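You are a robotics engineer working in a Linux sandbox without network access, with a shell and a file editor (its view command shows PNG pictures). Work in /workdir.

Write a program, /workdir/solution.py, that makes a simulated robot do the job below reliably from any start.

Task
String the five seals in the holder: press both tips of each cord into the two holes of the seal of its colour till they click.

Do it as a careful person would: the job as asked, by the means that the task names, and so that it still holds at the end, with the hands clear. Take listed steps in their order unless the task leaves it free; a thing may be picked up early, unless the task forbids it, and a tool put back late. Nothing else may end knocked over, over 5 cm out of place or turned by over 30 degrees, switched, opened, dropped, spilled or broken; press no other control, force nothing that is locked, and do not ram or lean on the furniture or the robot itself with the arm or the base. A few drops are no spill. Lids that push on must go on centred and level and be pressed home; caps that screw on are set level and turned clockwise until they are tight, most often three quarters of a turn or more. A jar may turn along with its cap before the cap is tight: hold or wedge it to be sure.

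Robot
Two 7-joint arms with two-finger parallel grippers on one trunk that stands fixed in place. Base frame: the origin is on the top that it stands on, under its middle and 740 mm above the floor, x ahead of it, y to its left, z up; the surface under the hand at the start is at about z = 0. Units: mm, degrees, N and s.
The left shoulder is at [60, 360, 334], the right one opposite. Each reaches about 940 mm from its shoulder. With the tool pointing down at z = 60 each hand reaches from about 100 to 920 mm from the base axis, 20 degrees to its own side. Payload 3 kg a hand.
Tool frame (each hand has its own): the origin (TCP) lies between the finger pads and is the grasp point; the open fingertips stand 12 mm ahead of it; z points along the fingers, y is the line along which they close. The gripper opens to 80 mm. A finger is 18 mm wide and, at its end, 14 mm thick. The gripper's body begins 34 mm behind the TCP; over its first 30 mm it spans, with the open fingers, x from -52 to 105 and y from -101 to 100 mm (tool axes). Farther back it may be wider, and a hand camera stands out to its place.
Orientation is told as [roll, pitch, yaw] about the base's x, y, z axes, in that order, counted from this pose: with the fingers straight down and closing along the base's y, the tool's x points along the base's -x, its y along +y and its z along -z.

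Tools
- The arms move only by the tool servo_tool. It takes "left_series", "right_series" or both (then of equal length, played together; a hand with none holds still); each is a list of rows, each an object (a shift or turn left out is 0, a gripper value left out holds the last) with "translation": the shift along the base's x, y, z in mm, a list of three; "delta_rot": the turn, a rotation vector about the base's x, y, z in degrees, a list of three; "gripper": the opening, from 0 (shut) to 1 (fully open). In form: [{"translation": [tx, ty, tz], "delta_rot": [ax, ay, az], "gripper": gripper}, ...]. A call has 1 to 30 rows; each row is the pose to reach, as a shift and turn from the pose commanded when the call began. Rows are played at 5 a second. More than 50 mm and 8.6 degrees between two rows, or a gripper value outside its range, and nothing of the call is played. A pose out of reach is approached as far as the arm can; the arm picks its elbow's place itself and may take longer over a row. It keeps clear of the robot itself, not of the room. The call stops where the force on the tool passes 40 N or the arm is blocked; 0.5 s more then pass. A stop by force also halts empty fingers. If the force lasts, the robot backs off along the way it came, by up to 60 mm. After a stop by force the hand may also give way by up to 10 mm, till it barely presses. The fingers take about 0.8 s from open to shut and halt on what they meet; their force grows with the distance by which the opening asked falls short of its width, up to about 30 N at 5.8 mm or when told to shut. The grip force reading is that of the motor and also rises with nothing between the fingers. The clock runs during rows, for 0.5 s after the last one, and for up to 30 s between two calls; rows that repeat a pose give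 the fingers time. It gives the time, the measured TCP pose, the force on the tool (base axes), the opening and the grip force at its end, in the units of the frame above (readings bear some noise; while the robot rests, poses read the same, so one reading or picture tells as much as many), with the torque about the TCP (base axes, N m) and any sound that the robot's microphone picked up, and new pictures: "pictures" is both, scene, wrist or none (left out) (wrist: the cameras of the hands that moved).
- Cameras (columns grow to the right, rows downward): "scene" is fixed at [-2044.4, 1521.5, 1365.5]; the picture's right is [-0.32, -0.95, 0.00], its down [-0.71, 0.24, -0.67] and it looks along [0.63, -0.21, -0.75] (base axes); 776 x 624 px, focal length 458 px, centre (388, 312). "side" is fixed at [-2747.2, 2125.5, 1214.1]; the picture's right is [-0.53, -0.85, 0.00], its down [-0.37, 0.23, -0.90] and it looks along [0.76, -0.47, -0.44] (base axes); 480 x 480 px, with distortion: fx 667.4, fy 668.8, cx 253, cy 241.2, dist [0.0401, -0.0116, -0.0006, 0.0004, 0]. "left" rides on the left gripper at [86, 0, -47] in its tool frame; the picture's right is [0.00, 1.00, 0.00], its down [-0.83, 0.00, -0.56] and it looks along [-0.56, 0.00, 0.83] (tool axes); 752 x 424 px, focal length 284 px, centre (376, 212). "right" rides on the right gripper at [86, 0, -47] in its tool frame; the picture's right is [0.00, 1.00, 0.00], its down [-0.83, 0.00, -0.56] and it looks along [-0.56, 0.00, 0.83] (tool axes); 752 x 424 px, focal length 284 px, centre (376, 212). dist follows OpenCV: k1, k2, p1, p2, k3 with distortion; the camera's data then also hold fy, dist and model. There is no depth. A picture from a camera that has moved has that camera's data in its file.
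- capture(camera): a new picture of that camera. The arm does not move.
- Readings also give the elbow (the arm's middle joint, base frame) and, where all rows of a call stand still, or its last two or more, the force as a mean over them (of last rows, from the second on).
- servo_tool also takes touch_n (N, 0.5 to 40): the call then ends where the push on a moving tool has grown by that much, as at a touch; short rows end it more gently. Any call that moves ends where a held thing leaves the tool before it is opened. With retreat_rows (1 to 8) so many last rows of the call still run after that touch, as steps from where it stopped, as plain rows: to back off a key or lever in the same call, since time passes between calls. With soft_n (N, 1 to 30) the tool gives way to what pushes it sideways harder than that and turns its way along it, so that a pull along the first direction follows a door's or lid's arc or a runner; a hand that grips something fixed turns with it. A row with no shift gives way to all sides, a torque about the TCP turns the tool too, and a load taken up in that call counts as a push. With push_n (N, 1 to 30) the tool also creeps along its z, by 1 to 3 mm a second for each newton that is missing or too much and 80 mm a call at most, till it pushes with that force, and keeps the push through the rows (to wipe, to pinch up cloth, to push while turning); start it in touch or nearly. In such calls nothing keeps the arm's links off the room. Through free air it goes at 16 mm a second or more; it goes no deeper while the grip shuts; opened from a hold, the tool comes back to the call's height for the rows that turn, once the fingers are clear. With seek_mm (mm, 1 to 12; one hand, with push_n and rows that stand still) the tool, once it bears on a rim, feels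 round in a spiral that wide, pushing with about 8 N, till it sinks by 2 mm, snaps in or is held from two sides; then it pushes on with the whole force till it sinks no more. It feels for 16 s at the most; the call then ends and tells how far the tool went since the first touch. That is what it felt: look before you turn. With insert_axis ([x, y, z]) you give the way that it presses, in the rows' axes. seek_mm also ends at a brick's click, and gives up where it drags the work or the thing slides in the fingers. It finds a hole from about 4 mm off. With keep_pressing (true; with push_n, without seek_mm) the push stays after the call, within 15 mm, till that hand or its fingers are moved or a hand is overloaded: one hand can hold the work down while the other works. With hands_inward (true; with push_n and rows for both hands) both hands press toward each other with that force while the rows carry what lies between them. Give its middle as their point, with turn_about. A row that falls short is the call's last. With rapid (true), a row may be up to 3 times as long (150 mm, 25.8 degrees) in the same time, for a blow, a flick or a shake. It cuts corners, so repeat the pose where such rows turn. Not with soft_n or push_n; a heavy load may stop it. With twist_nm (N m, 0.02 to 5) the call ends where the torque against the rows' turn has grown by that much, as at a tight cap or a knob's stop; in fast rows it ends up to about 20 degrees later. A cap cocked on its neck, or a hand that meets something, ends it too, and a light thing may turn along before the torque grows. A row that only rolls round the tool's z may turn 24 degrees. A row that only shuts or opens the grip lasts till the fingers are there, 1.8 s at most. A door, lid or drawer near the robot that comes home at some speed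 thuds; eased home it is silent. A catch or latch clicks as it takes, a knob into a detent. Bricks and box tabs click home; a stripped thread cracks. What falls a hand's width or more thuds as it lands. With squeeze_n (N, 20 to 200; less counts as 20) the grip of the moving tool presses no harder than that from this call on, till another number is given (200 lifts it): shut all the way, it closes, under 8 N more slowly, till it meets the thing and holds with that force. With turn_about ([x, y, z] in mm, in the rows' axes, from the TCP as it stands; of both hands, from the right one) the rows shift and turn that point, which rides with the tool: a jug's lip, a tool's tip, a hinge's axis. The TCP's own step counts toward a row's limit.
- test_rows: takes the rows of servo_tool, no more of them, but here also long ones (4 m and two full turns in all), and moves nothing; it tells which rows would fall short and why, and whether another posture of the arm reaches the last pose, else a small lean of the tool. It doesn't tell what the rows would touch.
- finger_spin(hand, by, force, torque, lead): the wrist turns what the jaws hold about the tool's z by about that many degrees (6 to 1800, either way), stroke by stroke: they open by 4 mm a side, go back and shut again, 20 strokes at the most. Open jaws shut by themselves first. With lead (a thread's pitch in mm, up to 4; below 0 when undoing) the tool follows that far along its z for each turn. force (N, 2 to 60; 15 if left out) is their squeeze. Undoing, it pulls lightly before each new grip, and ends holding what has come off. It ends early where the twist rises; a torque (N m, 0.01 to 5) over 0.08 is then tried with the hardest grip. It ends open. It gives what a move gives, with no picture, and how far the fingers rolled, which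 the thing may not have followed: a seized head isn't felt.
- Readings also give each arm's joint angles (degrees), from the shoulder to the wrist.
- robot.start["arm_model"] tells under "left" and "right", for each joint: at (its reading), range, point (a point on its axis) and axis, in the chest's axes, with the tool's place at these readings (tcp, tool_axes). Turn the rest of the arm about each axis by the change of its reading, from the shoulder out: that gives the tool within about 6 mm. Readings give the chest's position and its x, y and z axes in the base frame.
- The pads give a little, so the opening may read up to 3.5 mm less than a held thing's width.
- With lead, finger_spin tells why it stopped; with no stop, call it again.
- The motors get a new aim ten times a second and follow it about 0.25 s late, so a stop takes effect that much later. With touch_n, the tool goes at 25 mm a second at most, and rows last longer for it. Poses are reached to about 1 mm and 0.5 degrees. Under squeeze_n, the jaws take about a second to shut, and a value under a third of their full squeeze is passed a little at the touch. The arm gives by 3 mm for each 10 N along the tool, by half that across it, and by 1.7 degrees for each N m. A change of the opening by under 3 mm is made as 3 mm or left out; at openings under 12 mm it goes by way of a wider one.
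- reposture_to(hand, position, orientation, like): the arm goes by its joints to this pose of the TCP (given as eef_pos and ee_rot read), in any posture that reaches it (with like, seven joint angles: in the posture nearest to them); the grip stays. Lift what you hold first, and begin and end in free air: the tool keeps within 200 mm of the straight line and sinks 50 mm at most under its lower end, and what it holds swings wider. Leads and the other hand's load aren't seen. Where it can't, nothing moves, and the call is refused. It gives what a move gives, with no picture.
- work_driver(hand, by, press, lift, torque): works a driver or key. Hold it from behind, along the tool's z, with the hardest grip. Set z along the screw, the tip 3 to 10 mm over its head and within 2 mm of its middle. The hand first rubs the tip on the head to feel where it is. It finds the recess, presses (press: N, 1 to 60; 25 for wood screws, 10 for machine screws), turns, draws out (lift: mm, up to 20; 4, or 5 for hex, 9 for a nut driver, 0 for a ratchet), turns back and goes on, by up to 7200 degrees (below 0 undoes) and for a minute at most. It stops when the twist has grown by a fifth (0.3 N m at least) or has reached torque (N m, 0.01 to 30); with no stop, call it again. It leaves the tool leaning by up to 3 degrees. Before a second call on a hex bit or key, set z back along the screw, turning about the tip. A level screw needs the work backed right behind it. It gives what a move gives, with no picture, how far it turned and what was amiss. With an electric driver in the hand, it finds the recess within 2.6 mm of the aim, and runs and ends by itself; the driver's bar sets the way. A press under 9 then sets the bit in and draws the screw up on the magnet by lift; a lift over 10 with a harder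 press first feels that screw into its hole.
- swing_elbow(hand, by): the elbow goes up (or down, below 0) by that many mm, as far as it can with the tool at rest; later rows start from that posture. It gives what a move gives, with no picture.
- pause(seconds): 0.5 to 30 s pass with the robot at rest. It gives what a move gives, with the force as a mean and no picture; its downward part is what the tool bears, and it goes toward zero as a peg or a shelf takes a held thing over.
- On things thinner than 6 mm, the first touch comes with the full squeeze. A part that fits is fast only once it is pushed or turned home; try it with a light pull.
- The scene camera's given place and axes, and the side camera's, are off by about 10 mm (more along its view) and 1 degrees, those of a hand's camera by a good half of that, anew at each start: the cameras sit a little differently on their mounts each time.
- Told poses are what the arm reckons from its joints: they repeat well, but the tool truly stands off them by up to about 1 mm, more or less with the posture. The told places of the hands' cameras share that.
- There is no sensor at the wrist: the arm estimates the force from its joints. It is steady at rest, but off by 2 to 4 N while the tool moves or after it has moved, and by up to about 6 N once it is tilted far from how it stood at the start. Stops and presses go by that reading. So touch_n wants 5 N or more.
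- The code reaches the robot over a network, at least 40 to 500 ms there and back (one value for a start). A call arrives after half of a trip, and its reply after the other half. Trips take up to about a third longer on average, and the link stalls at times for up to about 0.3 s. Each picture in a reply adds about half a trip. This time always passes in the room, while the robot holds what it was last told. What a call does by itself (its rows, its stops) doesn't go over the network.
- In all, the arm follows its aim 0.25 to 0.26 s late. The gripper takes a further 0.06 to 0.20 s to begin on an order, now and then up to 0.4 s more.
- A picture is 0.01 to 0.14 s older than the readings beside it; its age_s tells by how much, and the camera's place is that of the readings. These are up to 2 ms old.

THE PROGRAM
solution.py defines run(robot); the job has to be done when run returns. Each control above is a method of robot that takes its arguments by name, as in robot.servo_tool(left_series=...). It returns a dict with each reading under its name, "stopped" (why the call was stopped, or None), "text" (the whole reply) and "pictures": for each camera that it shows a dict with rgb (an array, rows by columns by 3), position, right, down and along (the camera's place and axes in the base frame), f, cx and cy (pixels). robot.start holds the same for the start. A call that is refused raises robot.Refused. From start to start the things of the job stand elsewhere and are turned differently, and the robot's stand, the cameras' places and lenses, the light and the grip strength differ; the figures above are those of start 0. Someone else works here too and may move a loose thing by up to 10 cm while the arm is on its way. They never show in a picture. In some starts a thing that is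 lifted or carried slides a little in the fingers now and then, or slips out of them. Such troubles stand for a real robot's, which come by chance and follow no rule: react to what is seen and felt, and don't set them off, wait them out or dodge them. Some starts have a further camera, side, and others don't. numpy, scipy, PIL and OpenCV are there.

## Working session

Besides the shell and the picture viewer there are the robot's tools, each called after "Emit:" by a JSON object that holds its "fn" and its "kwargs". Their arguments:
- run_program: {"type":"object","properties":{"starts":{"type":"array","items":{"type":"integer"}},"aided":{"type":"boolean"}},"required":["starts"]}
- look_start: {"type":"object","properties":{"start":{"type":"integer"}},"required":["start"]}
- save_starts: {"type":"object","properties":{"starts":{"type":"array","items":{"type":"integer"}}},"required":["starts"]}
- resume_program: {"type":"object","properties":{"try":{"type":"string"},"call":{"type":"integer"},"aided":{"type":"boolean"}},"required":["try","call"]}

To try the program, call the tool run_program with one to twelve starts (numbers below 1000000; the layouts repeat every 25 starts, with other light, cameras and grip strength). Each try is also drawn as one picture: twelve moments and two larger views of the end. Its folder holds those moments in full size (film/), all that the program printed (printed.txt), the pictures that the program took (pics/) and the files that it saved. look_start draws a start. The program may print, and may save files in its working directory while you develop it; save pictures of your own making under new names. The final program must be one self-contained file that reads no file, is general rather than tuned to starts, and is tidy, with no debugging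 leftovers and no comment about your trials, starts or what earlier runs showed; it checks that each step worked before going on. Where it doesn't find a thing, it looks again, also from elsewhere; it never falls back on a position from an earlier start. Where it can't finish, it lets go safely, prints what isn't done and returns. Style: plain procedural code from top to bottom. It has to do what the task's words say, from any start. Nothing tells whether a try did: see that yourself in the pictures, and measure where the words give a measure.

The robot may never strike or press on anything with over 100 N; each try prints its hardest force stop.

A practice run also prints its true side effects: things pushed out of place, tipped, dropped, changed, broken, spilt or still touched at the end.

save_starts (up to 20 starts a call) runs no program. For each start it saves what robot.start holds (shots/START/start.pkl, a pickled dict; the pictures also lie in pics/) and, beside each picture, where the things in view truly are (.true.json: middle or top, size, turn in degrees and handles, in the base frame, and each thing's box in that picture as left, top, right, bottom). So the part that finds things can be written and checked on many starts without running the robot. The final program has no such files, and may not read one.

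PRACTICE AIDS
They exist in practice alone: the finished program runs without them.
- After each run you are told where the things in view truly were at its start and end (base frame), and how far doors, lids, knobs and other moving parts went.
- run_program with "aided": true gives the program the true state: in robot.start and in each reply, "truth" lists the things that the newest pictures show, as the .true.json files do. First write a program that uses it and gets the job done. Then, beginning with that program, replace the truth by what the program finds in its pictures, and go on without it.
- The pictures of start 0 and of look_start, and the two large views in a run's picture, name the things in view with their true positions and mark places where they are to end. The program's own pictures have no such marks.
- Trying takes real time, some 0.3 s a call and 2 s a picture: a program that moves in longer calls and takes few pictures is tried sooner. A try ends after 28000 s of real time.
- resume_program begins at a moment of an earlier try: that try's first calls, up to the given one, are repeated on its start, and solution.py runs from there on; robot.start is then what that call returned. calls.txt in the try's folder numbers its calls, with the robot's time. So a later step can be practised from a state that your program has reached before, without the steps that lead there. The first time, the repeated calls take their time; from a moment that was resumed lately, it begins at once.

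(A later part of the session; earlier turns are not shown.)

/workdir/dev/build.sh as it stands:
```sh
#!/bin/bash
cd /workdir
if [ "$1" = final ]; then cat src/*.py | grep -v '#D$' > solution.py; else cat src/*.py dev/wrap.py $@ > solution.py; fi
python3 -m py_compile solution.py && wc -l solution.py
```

```bash
cd /workdir && cat src/70_act.py
```

```text
# ---------------------------------------------------------------- handling a tip

def near_views(job, plan):
    """A posture and a tool place near a plan's hover from which its tip is in plain sight, from two sides."""
    hand, tip, hover = plan.hand, plan.tip, plan.place + plan.lift
    turn, length, rise = np.mgrid[0:360:45, 0:76:25, 0:91:30].reshape(3, -1)
    shifts = length[:, None] * heading(azimuth_of(plan.axes[:, 1]) + turn) + rise[:, None] * UP
    q = shifted(hand, np.tile(plan.hover, (len(shifts), 1)), shifts)
    gap = np.minimum(clearances(hand, q, surroundings(job, hand), plan.opening).min(1), 2 * joint_room(q).min(1))
    shot = SimpleNamespace(**dict(vars(job.last_shot[hand]), place=hover, axes=plan.axes, opening=plan.opening))
    marks, eyes = tip.centre + np.outer([-14, -5, 5, 16], tip.way), camera_of(shot)[0] + shifts
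    from_edges = cv2.distanceTransform(np.pad(in_sight(shot)[1:-1, 1:-1], 1), cv2.DIST_L2, 3)
    sight_lines = marks + (eyes[:, None] - marks) * np.linspace(0.05, 0.8, 25)[:, None, None, None]
    margin = np.minimum(sampled(shot, from_edges, marks - shifts[:, None]).min(1),
                        3 * distance_to(job_solids(job) + mast_solids(), sight_lines).min((0, 2)))
    merit = 1.5 * np.minimum(gap, 14) + 1.5 * np.clip(margin, 0, 16) - 1000 * ((gap < 5) | (margin < 2))
    sights, away = unit(eyes - tip.centre), np.linalg.norm(shifts, axis=1)
    spread = np.degrees(np.arccos(np.clip(sights @ sights.T, -1, 1)))
    merits = (merit - away / 16)[:, None] + merit - away / 8 + 1.5 * np.minimum(spread, 20) - 1000 * (spread < 12)
    if merits.max() < -500:
        raise Setback('there is no room to look at the tip')
    first, second = np.unravel_index(merits.argmax(), merits.shape)
    log('views', shifts[first], shifts[second], margin[[first, second]], round(spread[first, second]))  #D
    return q[first], hover + shifts[second]


def lift_force(job):
    return job.now[job.hand + '_wrist_force'][2]


def bear_down(job, force, floor, step=1.5):
    """Lowers the tool step by step toward a place, till it is there or meets a force, or till a click is heard.

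    The arm also gives sideways under a load; each step makes up for that, as a tip that leans would jam."""
    for _ in range(25):
        place = pose(job, job.hand)[0]
        if job.clicked or lift_force(job) > force or place[2] < floor[2]:
            break
        reply = play(job, job.hand, [{'translation': [*np.clip(floor - place, -0.9, 0.9)[:2], -step]}])
        job.trace = getattr(job, 'trace', '') + ' %.1f:%.0f' % (pose(job, job.hand)[0][2] - floor[2], lift_force(job))  #D
        job.drift = 'd%s f%s' % ((pose(job, job.hand)[0] - floor)[:2], np.round(job.now[job.hand + '_wrist_force'][:2]))  #D
        if reply['stopped']:
            break


def shut_on(job, plan):
    """Sets the fingers down on both sides of a tip and shuts them; job.held then tells how it sits in them."""
    hand, tip, for_pressing = plan.hand, plan.tip, plan.grip is PRESS_GRIP
    glide_freely(job, hand, plan.place + 14 * UP, plan.axes)
    glide(job, hand, plan.place + (2.5 if for_pressing else 0.8) * UP, plan.axes, stride=2, touch_n=8)
    if for_pressing or plan.grip.bare:
        job.clicked = False
        bear_down(job, lift_force(job) + 3, plan.place - 1.8 * UP, 1.0)
    high = pose(job, hand)[0][2] - plan.place[2]
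    under_tip = tip.centre[2] - finger_points(*pose(job, hand), 0)[:, 2].min()
    if high > 2.0 and (for_pressing or under_tip < 0.5):
        log('high', high, vars(job).pop('trace', ''))  #D
        raise Setback('something lies under the fingers')
    set_fingers(job, hand, 0)
    log('gripped', '%.1f' % high, pose(job, hand)[0] - plan.place, job.now[hand + '_opening'], vars(job).pop('trace', ''))  #D
    if not plan.grip.bare and not BARREL_RADIUS < job.now[hand + '_opening'] < 2 * BARREL_RADIUS + 3:
        raise Setback(f'the fingers missed the {tip.colour} tip')
    place, axes = pose(job, hand)
    felt_bench = for_pressing and tip.centre[2] < 2 * BARREL_RADIUS
    job.held = in_hand(tip, place - felt_bench * min(high, 1.2) * UP, axes)
    job.held.grip = plan.grip


def check_grip(job):
    if job.now[job.hand + '_opening'] < BARREL_RADIUS and not job.held.grip.bare:
        raise Setback(f'the {job.held.colour} tip slipped out of the fingers')


def near_shots(job, plan):
    """Shots of a plan's tip: two with the hand held as for the grip, and then more from other sides."""
    with suppress(Setback):
        first, second = near_views(job, plan)
        travel(job, plan.hand, first)
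        yield look(job, plan.hand)
        glide_freely(job, plan.hand, second, plan.axes)
        yield look(job, plan.hand)
    log('other views')  #D
    yield from islice(shots_round(job, plan.tip.centre), 4)


def get_ready(job, plan):
    take_turn(job, plan.hand)
    if abs(job.now[plan.hand + '_opening'] - plan.opening) > 3:
        set_fingers(job, plan.hand, plan.opening)


def measured_grip(job, step):
    """Measures a step's tip from near by, and plans the grip anew."""
    plan = step.pick
    get_ready(job, plan)
    tip = locate_tip(job, near_shots(job, plan), plan.tip)
    if not tip:
        raise Setback(f'the {step.colour} tip is not where it was seen')
    skew = plan.grip.skew + (azimuth_of(plan.tip.way) - azimuth_of(tip.way) + 180) % 360 - 180
    unturned = SimpleNamespace(**dict(vars(plan.grip), skew=np.clip(skew, -52, 52)))
    plan.tip.centre, plan.tip.way = tip.centre, tip.way
    exact = plan_grip(job, plan.hand, tip, plan.grip, 2)
    if step.spots:
        exact = exact or plan_moving(job, [tip], CARRY_GRIPS, step.spots, [plan.hand]) or plan_grip(job, plan.hand, tip, unturned, 2)
    if not exact:
        raise Setback(f'the {step.colour} tip cannot be taken as it lies')
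    return exact


def cord_grip(job, step):
    """Finds a grip on a step's bare cord, for when its tips cannot be taken."""
    job.pulls[step.colour] += 1
    if job.filled[step.colour]:
        step.spots = [nearer_seal(job, spot) for spot in step.spots]
    plan = plan_moving(job, handles_on_cord(job, step.colour), CORD_GRIPS, step.spots, HANDS)
    if not plan:
        raise Setback(f'the {step.colour} cord cannot be taken as it lies')
    log('pinch', plan.hand, plan.tip.centre, plan.tip.way, tuple(vars(plan.grip).values())[:3], round(plan.cost, 1))  #D
    return plan


def pick_up(job, plan):
    """Grips a tip or a cord and lifts it."""
    hand = plan.hand
    get_ready(job, plan)
    turn = np.linalg.norm(rotvec(plan.axes @ pose(job, hand)[1].T))
    if turn < 15 and np.abs(plan.hover - joints(job, hand)).max() < 45 and can_glide(job, hand, plan.place + plan.lift, plan.axes):
        glide_freely(job, hand, plan.place + plan.lift, plan.axes)
    else:
        travel(job, hand, plan.hover)
    shut_on(job, plan)
    glide_freely(job, hand, plan.place + plan.lift)
    if plan.grip.bare: look(job, hand)  #D
    check_grip(job)


def corners_by_seal(job):
    """A way on which the wrist turns before the seal, where the cord is slack and hangs clear of the bench."""
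    ahead = 65 if job.filled[job.held.colour] else 90
    return np.tile(job.holes[job.held.colour].mean(0) - ahead * job.back + 85 * UP, (2, 1))


def corners_aloft(job, start, end, height):
    """A way on which the whole cord is lifted off what it lies on, and comes down slantwise where there is room."""
    others = {colour: 1 for colour in COLOURS if colour != job.held.colour}

    def crowding(place):
        cords = ink_under(job, place, 0, np.arange(-40.0, 41), np.arange(-40.0, 41), others)
        return cords + 0.5 * np.linalg.norm(place - start) + 10 * max(abs(place[1]) - 190, 0)

    middle = end + ((job.holder - end) @ job.back - 135) * job.back
    landing = min((middle + side * 125 * job.along for side in (1, -1)), key=crowding)
    return np.array([start, landing]) * [1, 1, 0] + height * UP


def carry(job, goal, corners):
    travel(job, job.hand, goal, corners)
    check_grip(job)


def lay_down(job, spots, whole=False, draped=False):
    """Lays the held tip on the first of some spots that it can reach, without pulling at the cord's other end."""
    hand, held = job.hand, job.held
    plan = next((way for way in (plan_laying(job, hand, held, held.grip, spot) for spot in spots) if way), None)
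    if not plan:
        raise Setback(f'there is no place to lay the {held.colour} tip')
    log('lay', plan.spot.centre, round(azimuth_of(plan.spot.way)), round(plan.spot.cost, 1), whole, draped)  #D
    job.laid[held.colour].append(plan.spot.centre)
    start, end = pose(job, hand)[0], plan.place + plan.lift
    corners = (start + np.outer(ROUTE_SHARES[1:3], end - start)) * [1, 1, 0] + CARRY_HEIGHT * UP
    if job.filled[held.colour]:
        if draped or np.abs(plan.hover - joints(job, hand)).max() > 60:
            corners = corners_by_seal(job)
        if draped:
            corners[0] = (start + 2 * job.holes[held.colour].mean(0)) / 3
            corners[:, 2] = 215
    elif draped or whole:
        corners = corners_aloft(job, start, end, CORD_LENGTH + (120 if draped else 35))
    carry(job, plan.hover, corners)
    if not held.grip.bare:
        glide_freely(job, hand, plan.place + 0.25 * plan.lift, plan.axes)
    glide(job, hand, plan.place, stride=2, touch_n=7)
    set_fingers(job, hand, max(NARROW, job.now[hand + '_opening'] + 8))
    job.held = None
    glide(job, hand, pose(job, hand)[0] + 14 * UP)
    set_fingers(job, hand, WIDE)
    glide_freely(job, hand, end)


def sinks_in(job, mouth):
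    """Lowers the held tip from a little over a tool place, and presses it in till it clicks or the grip gives.

    A pin in its hole goes on sinking as the force grows; one that stands beside the hole does not."""
    unloaded = min(lift_force(job), 4)
    glide(job, job.hand, mouth + 1.5 * UP)
    depths = []
    for force in (5.5, 13):
        bear_down(job, unloaded + force, mouth - 4 * UP)
        depths.append(mouth[2] - pose(job, job.hand)[0][2])
    log('probe', '%.0f' % unloaded, vars(job).pop('trace', ''))  #D
    if depths[1] > min(depths[0] + 0.8, 2.2):
        bear_down(job, unloaded + 28, np.append(pose(job, job.hand)[0][:2], mouth[2] - PIN_DEPTH - 1.5))
        log('pushed', job.clicked, job.drift, vars(job).pop('trace', ''))  #D
    return job.clicked or mouth[2] - pose(job, job.hand)[0][2] > min(depths[0] + 2.5, 3.3)


def enter_hole(job, plan):
    """Feels for a hole with the held tip's pin, nearer and farther than it seems to lie, and presses the tip into it."""
    hand, held = job.hand, job.held
    pin, forward = plan.axes @ (held.centre + TIP_END * held.way), np.cross(plan.axes[:, 1], UP)
    mouth = job.holes[held.colour][plan.hole] - pin
    job.clicked = False
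    for ahead in PROBES:
        glide_freely(job, hand, mouth + ahead * forward + 4 * UP, plan.axes, stride=6)
        aside = seal_shift(job, look(job, hand), held.colour)
        log('above', ahead, 0, job.holes[held.colour][plan.hole] + aside, truth(job, SimpleNamespace(colour=held.colour, centre=pose(job, hand)[0] + pin + 14.5 * UP)))  #D
        if sinks_in(job, mouth + ahead * forward + aside):
            play(job, hand, [{'translation': [0, 0, rise]} for rise in (-1, -1, 2)])
            job.holes[held.colour] = job.holes[held.colour] + ahead * forward / 2 + aside
            return
        play(job, hand, [{'translation': [0, 0, 6 + 0.25 * lift_force(job)]}])
    glide(job, hand, plan.place + plan.lift)
    raise Setback(f'the {held.colour} tip did not find its hole')


def press_tail(job, hole):
    """Drives home a tip that stands half way in its hole: the fingers, upright and shut round the cord, bear on it."""
    hand = job.hand
    facing = pose(job, hand)[1]
    for lean, swing in product((0, -10, -20, -30, -45), (0, 12, -12)):
        axes = leaning(azimuth_of(facing[:, 0]) + swing, lean)
        home = hole + (TIP_SHOULDER - TIP_TAIL) * UP - axes @ [min(-lean / 6, 7.5), 0, 12]
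        if fingers_fit(job, home, axes, NARROW) and can_glide(job, hand, home + 5 * UP, axes):
            glide(job, hand, home + 10 * UP, axes)
            glide(job, hand, home + 8.5 * UP, axes)
            if np.linalg.norm(pose(job, hand)[0] - home - 8.5 * UP) < 1.8:
                break
    else:
        return
    set_fingers(job, hand, 2 * CORD_RADIUS + 1.4)
    unloaded = min(lift_force(job), 4)
    bear_down(job, unloaded + 5, home - 4 * UP)
    play(job, hand, [{'translation': [0, 0, 2]}])
    set_fingers(job, hand, 0)
    look(job, hand)  #D
    log('tail', lean, swing, pose(job, hand)[0] - home, vars(job).pop('trace', ''), truth(job, SimpleNamespace(colour=job.colour, centre=hole + 5.5 * UP)), job.now[hand + '_opening'])  #D
    bear_down(job, unloaded + 30, home - 4 * UP)
    look(job, hand)  #D
    log('tailed', job.clicked, job.drift, vars(job).pop('trace', ''), truth(job, SimpleNamespace(colour=job.colour, centre=hole + 5.5 * UP)), job.now[hand + '_opening'])  #D
    play(job, hand, [{'translation': [0, 0, np.clip(0.2 * lift_force(job), 0.5, 5)]}])
    set_fingers(job, hand, NARROW)


def draw_back(job):
    """Draws the fingers out from under the cord of a standing tip before they rise: a tug would unseat the tip."""
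    hand = job.hand
    axes = pose(job, hand)[1]
    away = -axes[:, 2] * [1, 1, 0]
    for choices in ([(45, 12), (35, 20), (17, 22)], [(35, 30), (20, 30), (0, 30)], [(10, 50), (0, 35), (0, 15)]):
        places = [pose(job, hand)[0] + back * away + rise * UP for back, rise in choices]
        glide(job, hand, next((place for place in places if can_glide(job, hand, place, axes)), places[-1]), stride=8)
        watch(job, 'back%d' % choices[0][1])  #D


def finish_press(job, colour, k):
    for _ in range(2):
        if not job.clicked:
            press_tail(job, job.holes[colour][k])
    if not job.clicked:
        job.unheard.add((colour, k))
    draw_back(job)


def press_home(job):
    """Presses the held tip into its seal till it clicks, and lets go of it."""
    hand, held = job.hand, job.held
    check_held(job, [look(job, hand)])
    plan = plan_press(job, hand, held)
    if not plan:
        raise Setback(f'the {held.colour} seal is out of reach')
    log('press', plan.hole, round(azimuth_of(plan.axes[:, 0])), round(plan.merit))  #D
    job.colour = held.colour  #D
    carry(job, plan.hover, corners_by_seal(job))
    shots = [look(job, hand)]
    glide_freely(job, hand, plan.place + 34 * UP, plan.axes)
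    shots.append(look(job, hand))
    check_held(job, shots)
    enter_hole(job, plan)
    watch(job, 'pushed')  #D
    set_fingers(job, hand, NARROW)
    watch(job, 'opened')  #D
    job.held = None
    job.filled[held.colour].append(plan.hole)
    job.seen_home.discard(held.colour)
    finish_press(job, held.colour, plan.hole)


def press_again(job, colour, k):
    """Comes down on a tip that stands out of its hole, and drives it home."""
    hole = job.holes[colour][k]
    job.colour = colour  #D
    plans = [reach(job, hand, hole + 42 * UP, leaning(azimuth_of(side * job.along) + swing, 0), NARROW, PRESS_LIFT)
             for swing, side, hand in product((0, 25, -25), (1, -1), HANDS)]
    plan = max(filter(None, plans), default=None,
               key=lambda plan: plan.merit + 8 * (plan.hand == job.hand) - 15 * abs(plan.axes[:, 0] @ job.back))
    if not plan:
        raise Setback(f'the {colour} seal is out of reach')
    get_ready(job, plan)
    travel(job, plan.hand, plan.hover)
    glide(job, plan.hand, plan.place, plan.axes, stride=5, touch_n=12)
    job.clicked = False
    finish_press(job, colour, k)


def recover(job):
    """Lays down what the hand still holds, opens it and takes it off the bench."""
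    hand = job.hand
    if job.held and job.now[hand + '_opening'] > 2 * CORD_RADIUS:
        try:
            lay_down(job, islice(resting_spots(job, job.held.colour, HANDS, None), 20))
        except Setback:
            glide(job, hand, pose(job, hand)[0] - 15 * UP, stride=3, touch_n=6)
    job.held = None
    set_fingers(job, hand, max(NARROW, job.now[hand + '_opening'] + 4))
    place = pose(job, hand)[0]
    if place[2] < 50:
        glide(job, hand, np.append(place[:2], 58))
    set_fingers(job, hand, NARROW)
```

```bash
cd /workdir && cat src/20_kin.py src/30_motion.py
```

```text
# ---------------------------------------------------------------- kinematics

def shoulder(hand):
    return np.array([60.0, 360.0 * SIDE[hand], 334.0])


def turned(axes, about, angle):
    """A stack of frames, each turned about one of its own axes (radians)."""
    i, j = (about + 1) % 3, (about + 2) % 3
    c, s = np.cos(angle)[:, None], np.sin(angle)[:, None]
    out = axes.copy()
    out[:, :, i] = c * axes[:, :, i] + s * axes[:, :, j]
    out[:, :, j] = c * axes[:, :, j] - s * axes[:, :, i]
    return out


def link_frames(hand, q):
    """Origin and axes of the seven links for a stack of postures; the last is the tool."""
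    a = np.radians(np.atleast_2d(q))
    mirror = -SIDE[hand]
    top = np.tile(shoulder(hand), (len(a), 1))
    r1 = turned(np.tile(np.eye(3), (len(a), 1, 1)), 2, mirror * a[:, 0])
    r2 = turned(r1, 1, a[:, 1])
    r3 = turned(r2, 2, mirror * a[:, 2])
    elbow = top + r3 @ [ELBOW_OFFSET, 0, UPPER_ARM]
    r4 = turned(r3, 1, a[:, 3])
    wrist = elbow + r4 @ [-ELBOW_OFFSET, 0, FOREARM]
    r5 = turned(r4, 2, mirror * a[:, 4])
    r6 = turned(r5, 1, a[:, 5])
    tcp = wrist + r6 @ [-WRIST_OFFSET, 0, WRIST_TO_TCP]
    r7 = turned(r6, 2, mirror * a[:, 6])
    return [(top, r1), (top, r2), (elbow, r3), (elbow, r4), (wrist, r5), (wrist, r6), (tcp, r7)]


def tool_pose(hand, q):
    place, axes = link_frames(hand, q)[-1]
    return place[0], axes[0]


def tool_places(hand, q):
    return link_frames(hand, q)[-1][0]


def joint_room(q):
    return np.minimum(q - LIMITS[:, 0], LIMITS[:, 1] - q)


def postures(hand, place, axes, step=3.0):
    """The elbow-up postures that reach a tool pose, in closed form for a range of last joint angles."""
    mirror = -SIDE[hand]
    q7 = np.radians(np.arange(LIMITS[6, 0] + 4, LIMITS[6, 1] - 4, step))
    r6 = turned(np.tile(axes, (len(q7), 1, 1)), 2, -mirror * q7)
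    span = place - r6 @ [-WRIST_OFFSET, 0, WRIST_TO_TCP] - shoulder(hand)
    a, b = np.hypot(UPPER_ARM, ELBOW_OFFSET), np.hypot(FOREARM, ELBOW_OFFSET)
    span6 = np.einsum('nij,ni->nj', r6, span)
    with np.errstate(invalid='ignore', divide='ignore'):
        q4 = (np.arccos(((span ** 2).sum(1) - a * a - b * b) / (2 * a * b))
              + np.arctan2(ELBOW_OFFSET, UPPER_ARM) + np.arctan2(ELBOW_OFFSET, FOREARM))
        along = ELBOW_OFFSET * np.sin(q4) + UPPER_ARM * np.cos(q4) + FOREARM
        spread = np.arccos(along / np.hypot(span6[:, 0], span6[:, 2]))
    found = []
    for wrist_way in (1, -1):
        q6 = (np.arctan2(-span6[:, 0], span6[:, 2]) + wrist_way * spread + 1.5) % (2 * np.pi) - 1.5
        r5 = turned(r6, 1, -q6)
        span5 = np.einsum('nij,ni->nj', r5, span)
        q5 = np.arctan2(span5[:, 1], -span5[:, 0])
        r3 = turned(turned(r5, 2, -q5), 1, -q4)
        for s in (1, -1):
            q1 = np.arctan2(s * r3[:, 1, 2], s * r3[:, 0, 2])
            q2 = s * np.arccos(np.clip(r3[:, 2, 2], -1, 1))
            q3 = np.arctan2(s * r3[:, 2, 1], -s * r3[:, 2, 0])
            found.append(np.degrees(np.stack([mirror * q1, q2, mirror * q3, q4, mirror * q5, q6, q7], 1)))
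    q = np.concatenate(found)
    return q[(joint_room(q) >= 4).all(1) & (np.abs(q[:, 2]) < 95) & (q[:, 0] > -45) & (np.abs(q[:, 1]) < 75)]


def shifted(hand, q, shift, turn=np.zeros(3)):
    """The postures that a stack of postures ends in when the tool is shifted and turned."""
    start, facing = link_frames(hand, q)[-1]
    for share in (0.25, 0.5, 0.75, 1, 1):
        frames = link_frames(hand, q)
        place, axes = frames[-1]
        spins = np.stack([a[:, :, 1] if k % 2 else -SIDE[hand] * a[:, :, 2] for k, (_, a) in enumerate(frames)], 1)
        levers = place[:, None] - np.stack([frames[k][0] for k in (0, 0, 0, 3, 4, 4, 6)], 1)
        effect = np.dstack([np.cross(spins, levers), 200 * spins])
        error = np.hstack([start + share * shift - place, 100 * np.cross(axes, rot(share * turn) @ facing, axis=1).sum(2)])
        pull = np.linalg.solve(effect.transpose(0, 2, 1) @ effect + 25 * np.eye(6), error[..., None])
        q = q + np.degrees(effect @ pull)[..., 0]
    return q


# ---------------------------------------------------------------- clearances

def arm_balls(opening):
    """Balls (link, x, y, z, radius) that cover an arm, its hand, its camera and its fingers."""
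    finger = opening / 2 + 7
    balls = [(1, 0, 80, 0, 60), (1, 0, 30, 70, 60), (1, 0, 0, 160, 60),
             (2, -82, 0, -85, 60), (2, 0, 55, 0, 58), (3, 0, -55, 0, 58), (3, 0, 0, 0, 58), (3, -82, 0, 75, 60),
             (4, 0, 0, -235, 62), (4, 0, 45, -180, 52), (4, 0, 80, -130, 38), (4, 0, 90, -90, 36),
             (4, 0, 95, -50, 38), (4, 0, 45, 0, 52), (4, 0, 82, 0, 52),
             (5, 0, 0, 0, 52), (5, -45, 0, -5, 50), (5, -85, 0, 10, 50), (5, -86, 0, -38, 50), (5, -88, 0, 60, 48),
             (6, 0, 50, -130, 27), (6, 0, 70, -127, 23), (6, 0, -65, -118, 12), (6, 0, -93, -112, 14),
             (6, 0, 0, -95, 33), (6, 26, 0, -120, 22), (6, -26, 0, -120, 22),
             (6, 91, 0, -59, 22), (6, 65, 0, -78, 12), (6, 45, 0, -85, 12)]
    balls += [(6, 0, y, z, 22) for y in (-83, -55, -28, 0, 28, 55, 83) for z in (-85, -52)]
    balls += [(6, -41, y, z, 15) for y in (-8, 8) for z in (-56, -76)]
    balls += [(6, 0, s * (finger + y), z, r) for s in (1, -1) for y, z, r in ((0, 2, 12), (8, -20, 14))]
    return np.array(balls, float)


def box(centre, half, axes=np.eye(3)):
    return np.asarray(centre, float), np.asarray(axes, float), np.asarray(half, float), 0.0


def rod(a, b, radius):
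    """A capsule, told as a box without width that has a rounded skin."""
    a, b = np.asarray(a, float), np.asarray(b, float)
    z = unit(b - a)
    x = unit(np.cross(z, [0.31, 0.77, 0.55]))
    return (a + b) / 2, np.stack([x, np.cross(z, x), z], 1), np.array([0, 0, np.linalg.norm(b - a) / 2]), radius


def distance_to(solids, points):
    """Signed distance from each point to the nearest of some solids."""
    flat = np.ascontiguousarray(points.reshape(-1, 3).T, np.float32)
    nearest = np.full(flat.shape[1], 1e4, np.float32)
    for centre, axes, half, skin in solids:
        d = np.abs(np.float32(axes.T) @ flat - np.float32(centre @ axes)[:, None]) - np.float32(half)[:, None]
        out = np.maximum(d, 0)
        gap = np.sqrt((out * out).sum(0)) + np.minimum(d.max(0), 0) - np.float32(skin)
        np.minimum(nearest, gap, out=nearest)
    return nearest.reshape(points.shape[:-1]).astype(float)


def base_solids(hand, spare=0):
    x, y, z = shoulder(hand)
    return [rod([x, y, 0], [x, y, 70], 102), rod([x, y, 0], [x, y, z], 62 + spare), box([x - 70, y, 60], [85, 98, 60])]


def mast_solids():
    return [rod([0, 0, 100], [-160, 0, 900], 30), rod([0, 0, -10], [0, 0, 20], 54), box([-14, 0, 96], [86, 25, 6])]


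def bench_solids():
    """The bench top, the walls, and the room left for the stores at the back of the bench."""
    return [box([300, 0, -100], [2000, 2000, 100]), box([740, 0, 500], [100, 2000, 1000]),
            box([300, -880, 500], [2000, 100, 1000]),
            box([545, 600, 0], [105, 230, 110]), box([545, -600, 0], [100, 240, 175])]


def chart_solids(foot, azimuth, half_width):
    """A board that leans back from the middle of its lower edge, and the stand behind it."""
    flat = rot([0, 0, azimuth])
    board = flat @ rot([0, CHART_LEAN, 0])
    return [box(foot + board @ [8, 0, CHART_HEIGHT / 2], [10, half_width, CHART_HEIGHT / 2 + 2], board),
            box(foot + flat @ [125, 0, 90], [25, half_width, 90], flat)]


def idle_arm_solids(hand, q):
    frames = [(place[0], axes[0]) for place, axes in link_frames(hand, q)]
    parts = [(0, (0, -80, 0), (0, 80, 0), 60), (0, (0, 0, -120), (0, -70, -20), 60), (1, (0, 60, 30), (0, 0, 230), 66),
             (2, (0, -60, 0), (0, 60, 0), 66), (3, (0, 0, 0), (-82, 0, 90), 70), (4, (0, 0, -260), (0, 70, 0), 74),
             (5, (0, 0, 0), (-88, 0, -20), 68), (6, (0, 0, -220), (0, 0, -40), 60), (6, (0, -70, -80), (0, 70, -80), 62),
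             (6, (0, 0, -80), (91, 0, -59), 30)]
    return [rod(frames[k][0] + frames[k][1] @ a, frames[k][0] + frames[k][1] @ b, r) for k, a, b, r in parts]


def job_solids(job):
    """The holder, the seals, the chart and the tips that stand in the seals."""
    standing = [holes[k] for colour, holes in job.holes.items() for k in job.filled[colour]]
    return sum(job.things.values(), []) + [rod(hole, hole + 17 * UP, BARREL_RADIUS + 0.5) for hole in standing]


def surroundings(job, hand, other_posture=PARKED):
    """All that one arm has to keep clear of, apart from itself."""
    other = OTHER[hand]
    return (bench_solids() + mast_solids() + base_solids(other, 40) + idle_arm_solids(other, other_posture)
            + job_solids(job))


def clearances(hand, q, solids, opening):
    """For a stack of postures, how far each ball of the arm is from the solids and from the arm's own links."""
    balls = arm_balls(opening)
    frames = link_frames(hand, q)
    link, radius = balls[:, 0].astype(int), balls[:, 4]
    centres = np.concatenate([frames[k][0][:, None] + balls[link == k, 1:4] @ frames[k][1].transpose(0, 2, 1)
                              for k in range(1, 7)], 1)
    gap = distance_to(solids, centres)
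    gap[:, link >= 4] = np.minimum(gap[:, link >= 4], distance_to(base_solids(hand), centres[:, link >= 4]))
    own = [(0, link >= 4, SHOULDER_SOLIDS), (4, (link == 6) & (balls[:, 3] > -100), FOREARM_SOLIDS)]
    for k, chosen, parts in own:
        local = (centres[:, chosen] - frames[k][0][:, None]) @ frames[k][1]
        gap[:, chosen] = np.minimum(gap[:, chosen], distance_to(parts, local))
    return gap - radius


SHOULDER_SOLIDS = [rod((0, -80, 0), (0, 80, 0), 60), rod((0, 0, -120), (0, -70, -20), 60)]
FOREARM_SOLIDS = [rod((0, 0, 0), (0, 80, 0), 48), rod((0, 85, 0), (0, 70, -200), 36)]


# ---------------------------------------------------------------- planning a way

def shortfalls(way, q, slack):
    """By how much each posture of a stack misses each demand of a way; slack widens the demands."""
    gap = clearances(way.hand, q, way.solids, way.opening)
    return np.hstack([way.gap + slack * way.more_gap - gap, 3 * (way.room + 3 * slack - joint_room(q))])


def is_clear(way, a, b, grace=0):
    q = np.linspace(a, b, int(np.abs(b - a).max() / 1.5) + 2)
    return shortfalls(way, q, 0).max() <= grace


def relaxed(way, q):
    """Bends a chain of postures toward its route and away from whatever is too near, and keeps it short."""
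    n = len(q) - 2
    chain = np.kron(2.3 * np.eye(n) - np.eye(n, k=1) - np.eye(n, k=-1), np.eye(7))
    nudges = np.vstack([np.zeros(7), 0.3 * np.eye(7)])
    stations = (np.arange(4 * n + 4) + 0.5) / 4
    blend = np.maximum(1 - np.abs(stations[:, None] - np.arange(n + 2)), 0)
    slack = np.minimum(np.minimum(stations, stations[::-1]), 1)[:, None]
    aims = np.stack([np.interp(stations / (n + 1), ROUTE_SHARES, column) for column in way.route.T], 1)
    for count in range(45):
        worst = 4 * np.arange(n + 1) + (np.maximum(shortfalls(way, blend @ q, slack), 0).sum(1).reshape(-1, 4) + [0, 1, 0, 0]).argmax(1)
        trials = ((blend[worst] @ q)[:, None] + nudges).reshape(-1, 7)
        miss = shortfalls(way, trials, np.repeat(slack[worst], 8, 0)).reshape(n + 1, 8, -1)
        stray = tool_places(way.hand, trials).reshape(n + 1, 8, 3) - aims[worst, None]
        tautness = 0.3 if way.carrying else np.where(stray[:, :1] * UP < 0, 0.2, 0.01)
        miss = np.dstack([miss * (miss[:, :1] > 0), tautness * stray])
        slope = (miss[:, 1:] - miss[:, :1]) / 0.3
        share = blend[worst, 1:-1]
        stiffness = np.einsum('sa,sb,sij->aibj', share, share, slope @ slope.transpose(0, 2, 1), optimize=True)
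        pull = 2 * q[1:-1] - q[:-2] - q[2:] + 0.5 * share.T @ np.einsum('sik,sk->si', slope, miss[:, 0])
        step = -np.linalg.solve(chain + 0.5 * stiffness.reshape(7 * n, 7 * n), pull.ravel()).reshape(n, 7)
        q[1:-1] += step * min(0.7 if count < 25 else 0.3, 8 / (np.abs(step).max() + 1e-9))
        if np.abs(step).max() < 0.5:
            break
    return q


def is_one_move(way, q):
    """Whether the arm may go from the first of some postures to the last by its joints in one call."""
    place = tool_places(way.hand, np.linspace(q[0], q[-1], len(q)))
    stray = place - tool_places(way.hand, q)
    bulge = np.linalg.norm(place - np.linspace(place[0], place[-1], len(q)), axis=1).max()
    dip = min(place[0, 2], place[-1, 2]) - place[:, 2].min()
    stride, leeway = (80, 20) if way.carrying else (120, 150)
    return (np.abs(q[-1] - q[0]).max() <= stride and np.linalg.norm(stray, axis=1).max() < leeway
            and stray[:, 2].min() > -25 and bulge < 110 and dip < 30 and is_clear(way, q[0], q[-1]))


def fewest_moves(way, q):
    stops, i = [], 0
    while i < len(q) - 1:
        i = next((j for j in range(len(q) - 1, i, -1) if is_one_move(way, q[i:j + 1])), None)
        if i is None:
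            return None
        stops.append(q[i])
    return stops


def new_way(job, hand, start, goal, corners):
    """The demands on a way between two postures.  A tip is carried by two corners; an empty hand stays over the cords."""
    ends, opening = np.array([start, goal]), job.now[hand + '_opening']
    solids = surroundings(job, hand, joints(job, OTHER[hand]))
    gap = clearances(hand, ends, solids, opening).min(0)
    a, b = tool_places(hand, ends)
    route = a + np.outer(ROUTE_SHARES, b - a)
    route[1:3] = np.maximum(route[1:3], [-np.inf, -np.inf, FREE_HEIGHT]) if corners is None else corners
    return SimpleNamespace(hand=hand, solids=solids, opening=opening, route=route, carrying=corners is not None,
                           gap=np.minimum(gap - 2, 14.0), more_gap=np.clip(gap - 10, 5, 14),
                           room=np.minimum(joint_room(ends).min(0) - 0.1, 3.0))


def plan_way(way, start, goal, dice, detour):
    """The postures to stop at from start to goal, by the shortest way that is clear or by a detour, or None."""
    middle = (start + goal) / 2
    least = int(np.linalg.norm(np.diff(way.route, axis=0), axis=1).sum() / 50)
    for attempt in range(detour, detour + 7):
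        via = np.append(READY[:6], middle[6]) + (attempt > 1) * dice.normal(0, 22, 7) if attempt else middle
        legs = [np.linspace(a, b, max(int(np.abs(b - a).max() / 11) + 4, least)) for a, b in ((start, via), (via, goal))]
        lenient = SimpleNamespace(**dict(vars(way), gap=np.minimum(way.gap, way.gap * max(1 - 0.2 * (attempt - detour), 0.5))))
        stops = fewest_moves(lenient, relaxed(way, np.vstack([legs[0], legs[1][1:]])))
        if stops:
            if attempt: log('detour', attempt, start.round().tolist(), goal.round().tolist())  #D
            return stops
    log('NOWAY', way.hand, start.round(1).tolist(), goal.round(1).tolist())  #D
    return None


# ---------------------------------------------------------------- moving

def note(job, reply):
    job.now.update(reply)
    job.clicked |= any(sound in str(reply.get('heard')) for sound in ('snap', 'click'))
    return reply


def joints(job, hand):
    return np.array(job.now[hand + '_joint angles'], float)


def pose(job, hand):
    turn = Rotation.from_euler('xyz', job.now[hand + '_ee_rot'], degrees=True).as_matrix()
    return np.array(job.now[hand + '_eef_pos'], float), turn @ FINGERS_DOWN


def play(job, hand, rows, **options):
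    try:
        return note(job, job.robot.servo_tool(**{hand + '_series': rows}, **options))
    except job.robot.Refused as refusal:
        raise Setback('a move was refused') from refusal


def glide(job, hand, place, axes=None, stride=12.0, **options):
    """Moves the tool in a straight line, by stride mm a row."""
    here, facing = pose(job, hand)
    shift, turn = place - here, np.zeros(3) if axes is None else rotvec(axes @ facing.T)
    n = int(np.clip(np.ceil(max(np.linalg.norm(shift) / stride, np.linalg.norm(turn) / 6)), 1, 30))
    rows = [{'translation': (shift * k / n).tolist(), 'delta_rot': (turn * k / n).tolist()} for k in range(1, n + 1)]
    return play(job, hand, rows, **options)


def glide_freely(job, hand, place, axes=None, stride=12.0):
    reply = glide(job, hand, place, axes, stride)
    if reply['stopped'] or np.linalg.norm(pose(job, hand)[0] - place) > 4:
        raise Setback('the hand fell short of its aim')


def can_glide(job, hand, place, axes):
    """Whether the arm, apart from its fingers, stays clear on a straight way to a tool pose."""
    here, facing = pose(job, hand)
    shift, turn = place - here, rotvec(axes @ facing.T)
    q = np.vstack([shifted(hand, joints(job, hand)[None], share * shift, share * turn) for share in (0.35, 0.7, 1)])
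    return joint_room(q).min() > 3 and clearances(hand, q, surroundings(job, hand), NARROW)[:, :-4].min() > 4


def set_fingers(job, hand, opening):
    return play(job, hand, [{'gripper': opening / 80}])


def swing_to(job, hand, q):
    """Moves an arm by its joints; tells whether it took the order."""
    place, axes = tool_pose(hand, q)
    angles = Rotation.from_matrix(axes @ FINGERS_DOWN).as_euler('xyz', degrees=True)
    try:
        reply = note(job, job.robot.reposture_to(hand=hand, position=place.tolist(), orientation=angles.tolist(),
                                                 like=q.tolist()))
    except job.robot.Refused:
        return False
    if reply['stopped']:
        raise Setback('the arm was stopped on its way')
    return True


def travel(job, hand, goal, corners=None):
    """Takes an arm to a posture through free air, and plans anew where it strays from the way or refuses it."""
    stops, refusals = [], 0
    while refusals < 8:
        q = joints(job, hand)
        way = new_way(job, hand, q, goal, corners)
        if not stops or not is_clear(way, q, stops[0], 3):
            stops = plan_way(way, q, goal, job.dice, int(refusals) // 2)
            refusals += 0.25
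        if not stops:
            break
        if swing_to(job, hand, stops[0]):
            stops.pop(0)
            if not stops:
                return
        elif np.abs(goal - q).max() < 15 and can_glide(job, hand, *tool_pose(hand, goal)):
            return glide_freely(job, hand, *tool_pose(hand, goal))
        else:
            refusals += 1
            if not swing_to(job, hand, (q + stops[0]) / 2):
                stops, refusals = [], refusals + 1
    job.barred[hand].append(goal)
    raise Setback('the arm finds no way to its next posture')


def best_posture(hand, place, axes, solids, opening, near, least_gap=15.0):
    """A posture for a tool pose that has room to move and lies near another one, or None."""
    q = postures(hand, place, axes)
    if not len(q):
        return None
    gap = clearances(hand, q, solids, opening).min(1)
    merit = np.minimum(gap, 30) + np.minimum(joint_room(q).min(1), 15) - 0.15 * np.linalg.norm(q - near, axis=1)
    best = np.argmax(merit - 1000 * (gap < least_gap))
    return q[best] if gap[best] >= least_gap else None


def view_pose(target, azimuth, lean, distance):
    """The tool pose whose camera sees a target in the middle of the part of its picture that the fingers leave."""
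    axes = leaning(azimuth, lean)
    return np.asarray(target, float) - axes @ (CAMERA_PLACE + distance * CAMERA_GAZE), axes


def reach(job, hand, place, axes, opening, lift, least_gap=4.0):
    """How an arm best hovers at lift from a tool pose so that it can glide there, or None."""
    solids = surroundings(job, hand)
    high = postures(hand, place + lift, axes)
    if not len(high):
        return None
    low = shifted(hand, high, -lift)
    gap = np.minimum(clearances(hand, high, solids, opening) - 3, clearances(hand, low, solids, opening))[:, :-4]
    room = np.minimum(joint_room(high), joint_room(low)).min(1)
    merit = (np.minimum(gap.min(1), 15) + 0.5 * np.minimum(gap[:, :15].min(1), 40) + np.minimum(room, 15)
             - 0.04 * np.linalg.norm((high - READY)[:, :6], axis=1) - 0.6 * np.clip(25 - high[:, 5], 0, 30)
             - 6 * (np.abs(high[:, 5]) < 9) - 0.2 * np.maximum(10 - high[:, 0], 0) - 0.7 * np.maximum(70 - low[:, 3], 0)
             - 1000 * ((gap.min(1) < least_gap) | (room < 4)))
    for barred in job.barred[hand]:
        merit -= 30 * (np.abs(high - barred).max(1) < 18)
    best = merit.argmax()
    if merit[best] < -500:
        return None
    return SimpleNamespace(hand=hand, place=place, axes=axes, opening=opening, lift=lift, hover=high[best], merit=merit[best])
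```

```bash
cd /workdir && cat dev/wrap.py dev/sum.py dev/seat.py && dev/build.sh
```

```text
# ---- practice only
import pickle as _pk, time as _time, builtins as _b
np.set_printoptions(precision=1, suppress=True, linewidth=250, legacy='1.25')
_S = SimpleNamespace(job=None, n=0, truth=[], f=None, calls=0)
def log(*a):
    if _S.f is None: _S.f = open('log.txt', 'w')
    _b.print('%4d c%d' % (_S.job.now['time_s'], _S.calls), *a, file=_S.f, flush=True)
def print(*a):
    log('PRINT', *a)
    if not a[0].startswith('Trying'): _b.print(*a)
def truth(job, x):
    if isinstance(x, str):
        return [t['centre'] for t in _S.truth if t['name'] == x + ' seal']
    T = [t for t in _S.truth if t['name'] == x.colour + ' cord tip']
    if not T: return ''
    t = min(T, key=lambda t: np.linalg.norm(t['centre'] - x.centre))
    return 'T-me %s yaw %s tilt %s' % (t['centre'] - x.centre, t.get('yaw'), t.get('tilt'))
class _R:
    def __init__(s, r): s.r = r; s.start = r.start; s.Refused = r.Refused
    def __getattr__(s, name):
        def call(**k):
            try: out = getattr(s.r, name)(**k)
            except s.Refused as e:
                log('REFUSED', name, str(e)[:30], k.get('hand'), joints(_S.job, k.get('hand', 'left')).round().tolist(), np.round(k.get('like', [])).tolist()); raise
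            s_ = out.get('stopped'); _S.calls += 1
            if 'truth' in out: _S.truth = out['truth']
            if s_ and 'as much as was asked' not in s_: log('STOPPED', name, s_[:90])
            for key in out:
                if 'out of reach' in key: log('SHORT', str(out[key])[:150])
            if out.get('heard'): log('HEARD', out['heard'])
            if 'heard' not in out and any(w in out.get('text', '') for w in ('snap', 'pop', 'thud')): log('TEXTHEARD', out['text'][-200:])
            return out
        return call
_new_job, _look, _survey = new_job, look, survey
def new_job(robot):
    _S.job = _new_job(_R(robot)); return _S.job
def look(job, hand):
    shot = _look(job, hand)
    _pk.dump(dict({k: v for k, v in vars(shot).items() if k != 'rgb'}, truth=_S.truth, hand=hand, q=joints(job, hand), held=job.held), open('shot%03d.pkl' % _S.calls, 'wb'))
    return shot
def watch(job, what):
    if len(job.filled[job.colour]) + (what in ('pushed', 'opened')) < 2: return
    stale = [t['centre'] for t in _S.truth if t['name'] == job.colour + ' cord tip']
    look(job, job.hand)
    tips = [t['centre'] for t in _S.truth if t['name'] in (job.colour + ' cord tip', job.colour + ' seal', job.colour + ' cord')]
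    log('watch', what, 'PROUD' * any(t[2] > 62 for t in _S.truth and [t['centre'] for t in _S.truth if t['name'] == job.colour + ' cord tip']), tips, stale)
def _save(job, name):
    d = {k: v for k, v in vars(job).items() if k not in ('robot', 'grid', 'ink', 'last_shot', 'tips')}
    d['now'] = {k: v for k, v in job.now.items() if k not in ('pictures', 'text', 'arm_model')}
    _pk.dump(d, open(name + '%03d.pkl' % _S.calls, 'wb'))
def survey(job, colours):
    _save(job, 'job')
    return _survey(job, colours)
import sys, glob, re
for f in sorted(glob.glob('/workdir/runs/%s*/log.txt' % sys.argv[1])):
    L = open(f).read().split('\n'); out = []
    for l in L:
        m = re.match(r' *\d+ c(\d+) (.*)', l)
        if not m: continue
        c, t = m.groups()
        if t.startswith('PRINT Trying'): out.append(c + ':' + t[20:].replace('the ', '')[:26])
        elif t.startswith('STOPPED'): out.append(c + ':STOP ' + t[8:11] + ' ' + ' '.join(re.findall(r'\d+ N', t)[:1] or [t[20:70]]))
        elif re.match(r'NOWAY|SHORT|HEARD (pop|thud)|back |view failed|other views', t): out.append(c + ':' + t[:11])
        elif re.match(r'STEP \w+ pull', t): out.append(c + ':pull')
        elif t.startswith('PRINT') and 'All five' not in t: out.append(c + ':' + t[6:80])
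    print(f.split('/')[-2][4:], 'steps', sum('STEP' in l for l in L), 'neck', sum('tailed' in l for l in L), '|', '; '.join(out))
import pickle,glob,re,sys
# changes of seated tips and seals over a run
for d in sorted(glob.glob('/workdir/runs/%s*' % sys.argv[1])):
    fs=sorted(glob.glob(d+'/shot*.pkl'),key=lambda f:int(re.findall(r'shot(\d+)',f)[0]))
    st={}; out=[]
    for f in fs:
        s=pickle.load(open(f,'rb')); c=re.findall(r'shot(\d+)',f)[0]
        for t in s['truth']:
            if t['name'].endswith(' seal'):
                v=(round(t['centre'][2]),t.get('tilt')); o=st.get(t['name'],(31,0))
                if abs(v[0]-o[0])>=2 or abs(v[1]-o[1])>=3:
                    out.append('%s:%s z%d t%d'%(c,t['name'][:2],*v)); st[t['name']]=v
    print(d[-8:],'; '.join(out))
1895 solution.py
```

```bash
cd /workdir && dev/build.sh && grep -c "exp5\|exp6" solution.py; tail -5 solution.py; df -h /workdir | tail -1
```

```text
1895 solution.py
0
    d['now'] = {k: v for k, v in job.now.items() if k not in ('pictures', 'text', 'arm_model')}
    _pk.dump(d, open(name + '%03d.pkl' % _S.calls, 'wb'))
def survey(job, colours):
    _save(job, 'job')
    return _survey(job, colours)
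/dev/vda        252G  7.1G   75G   9% /
```

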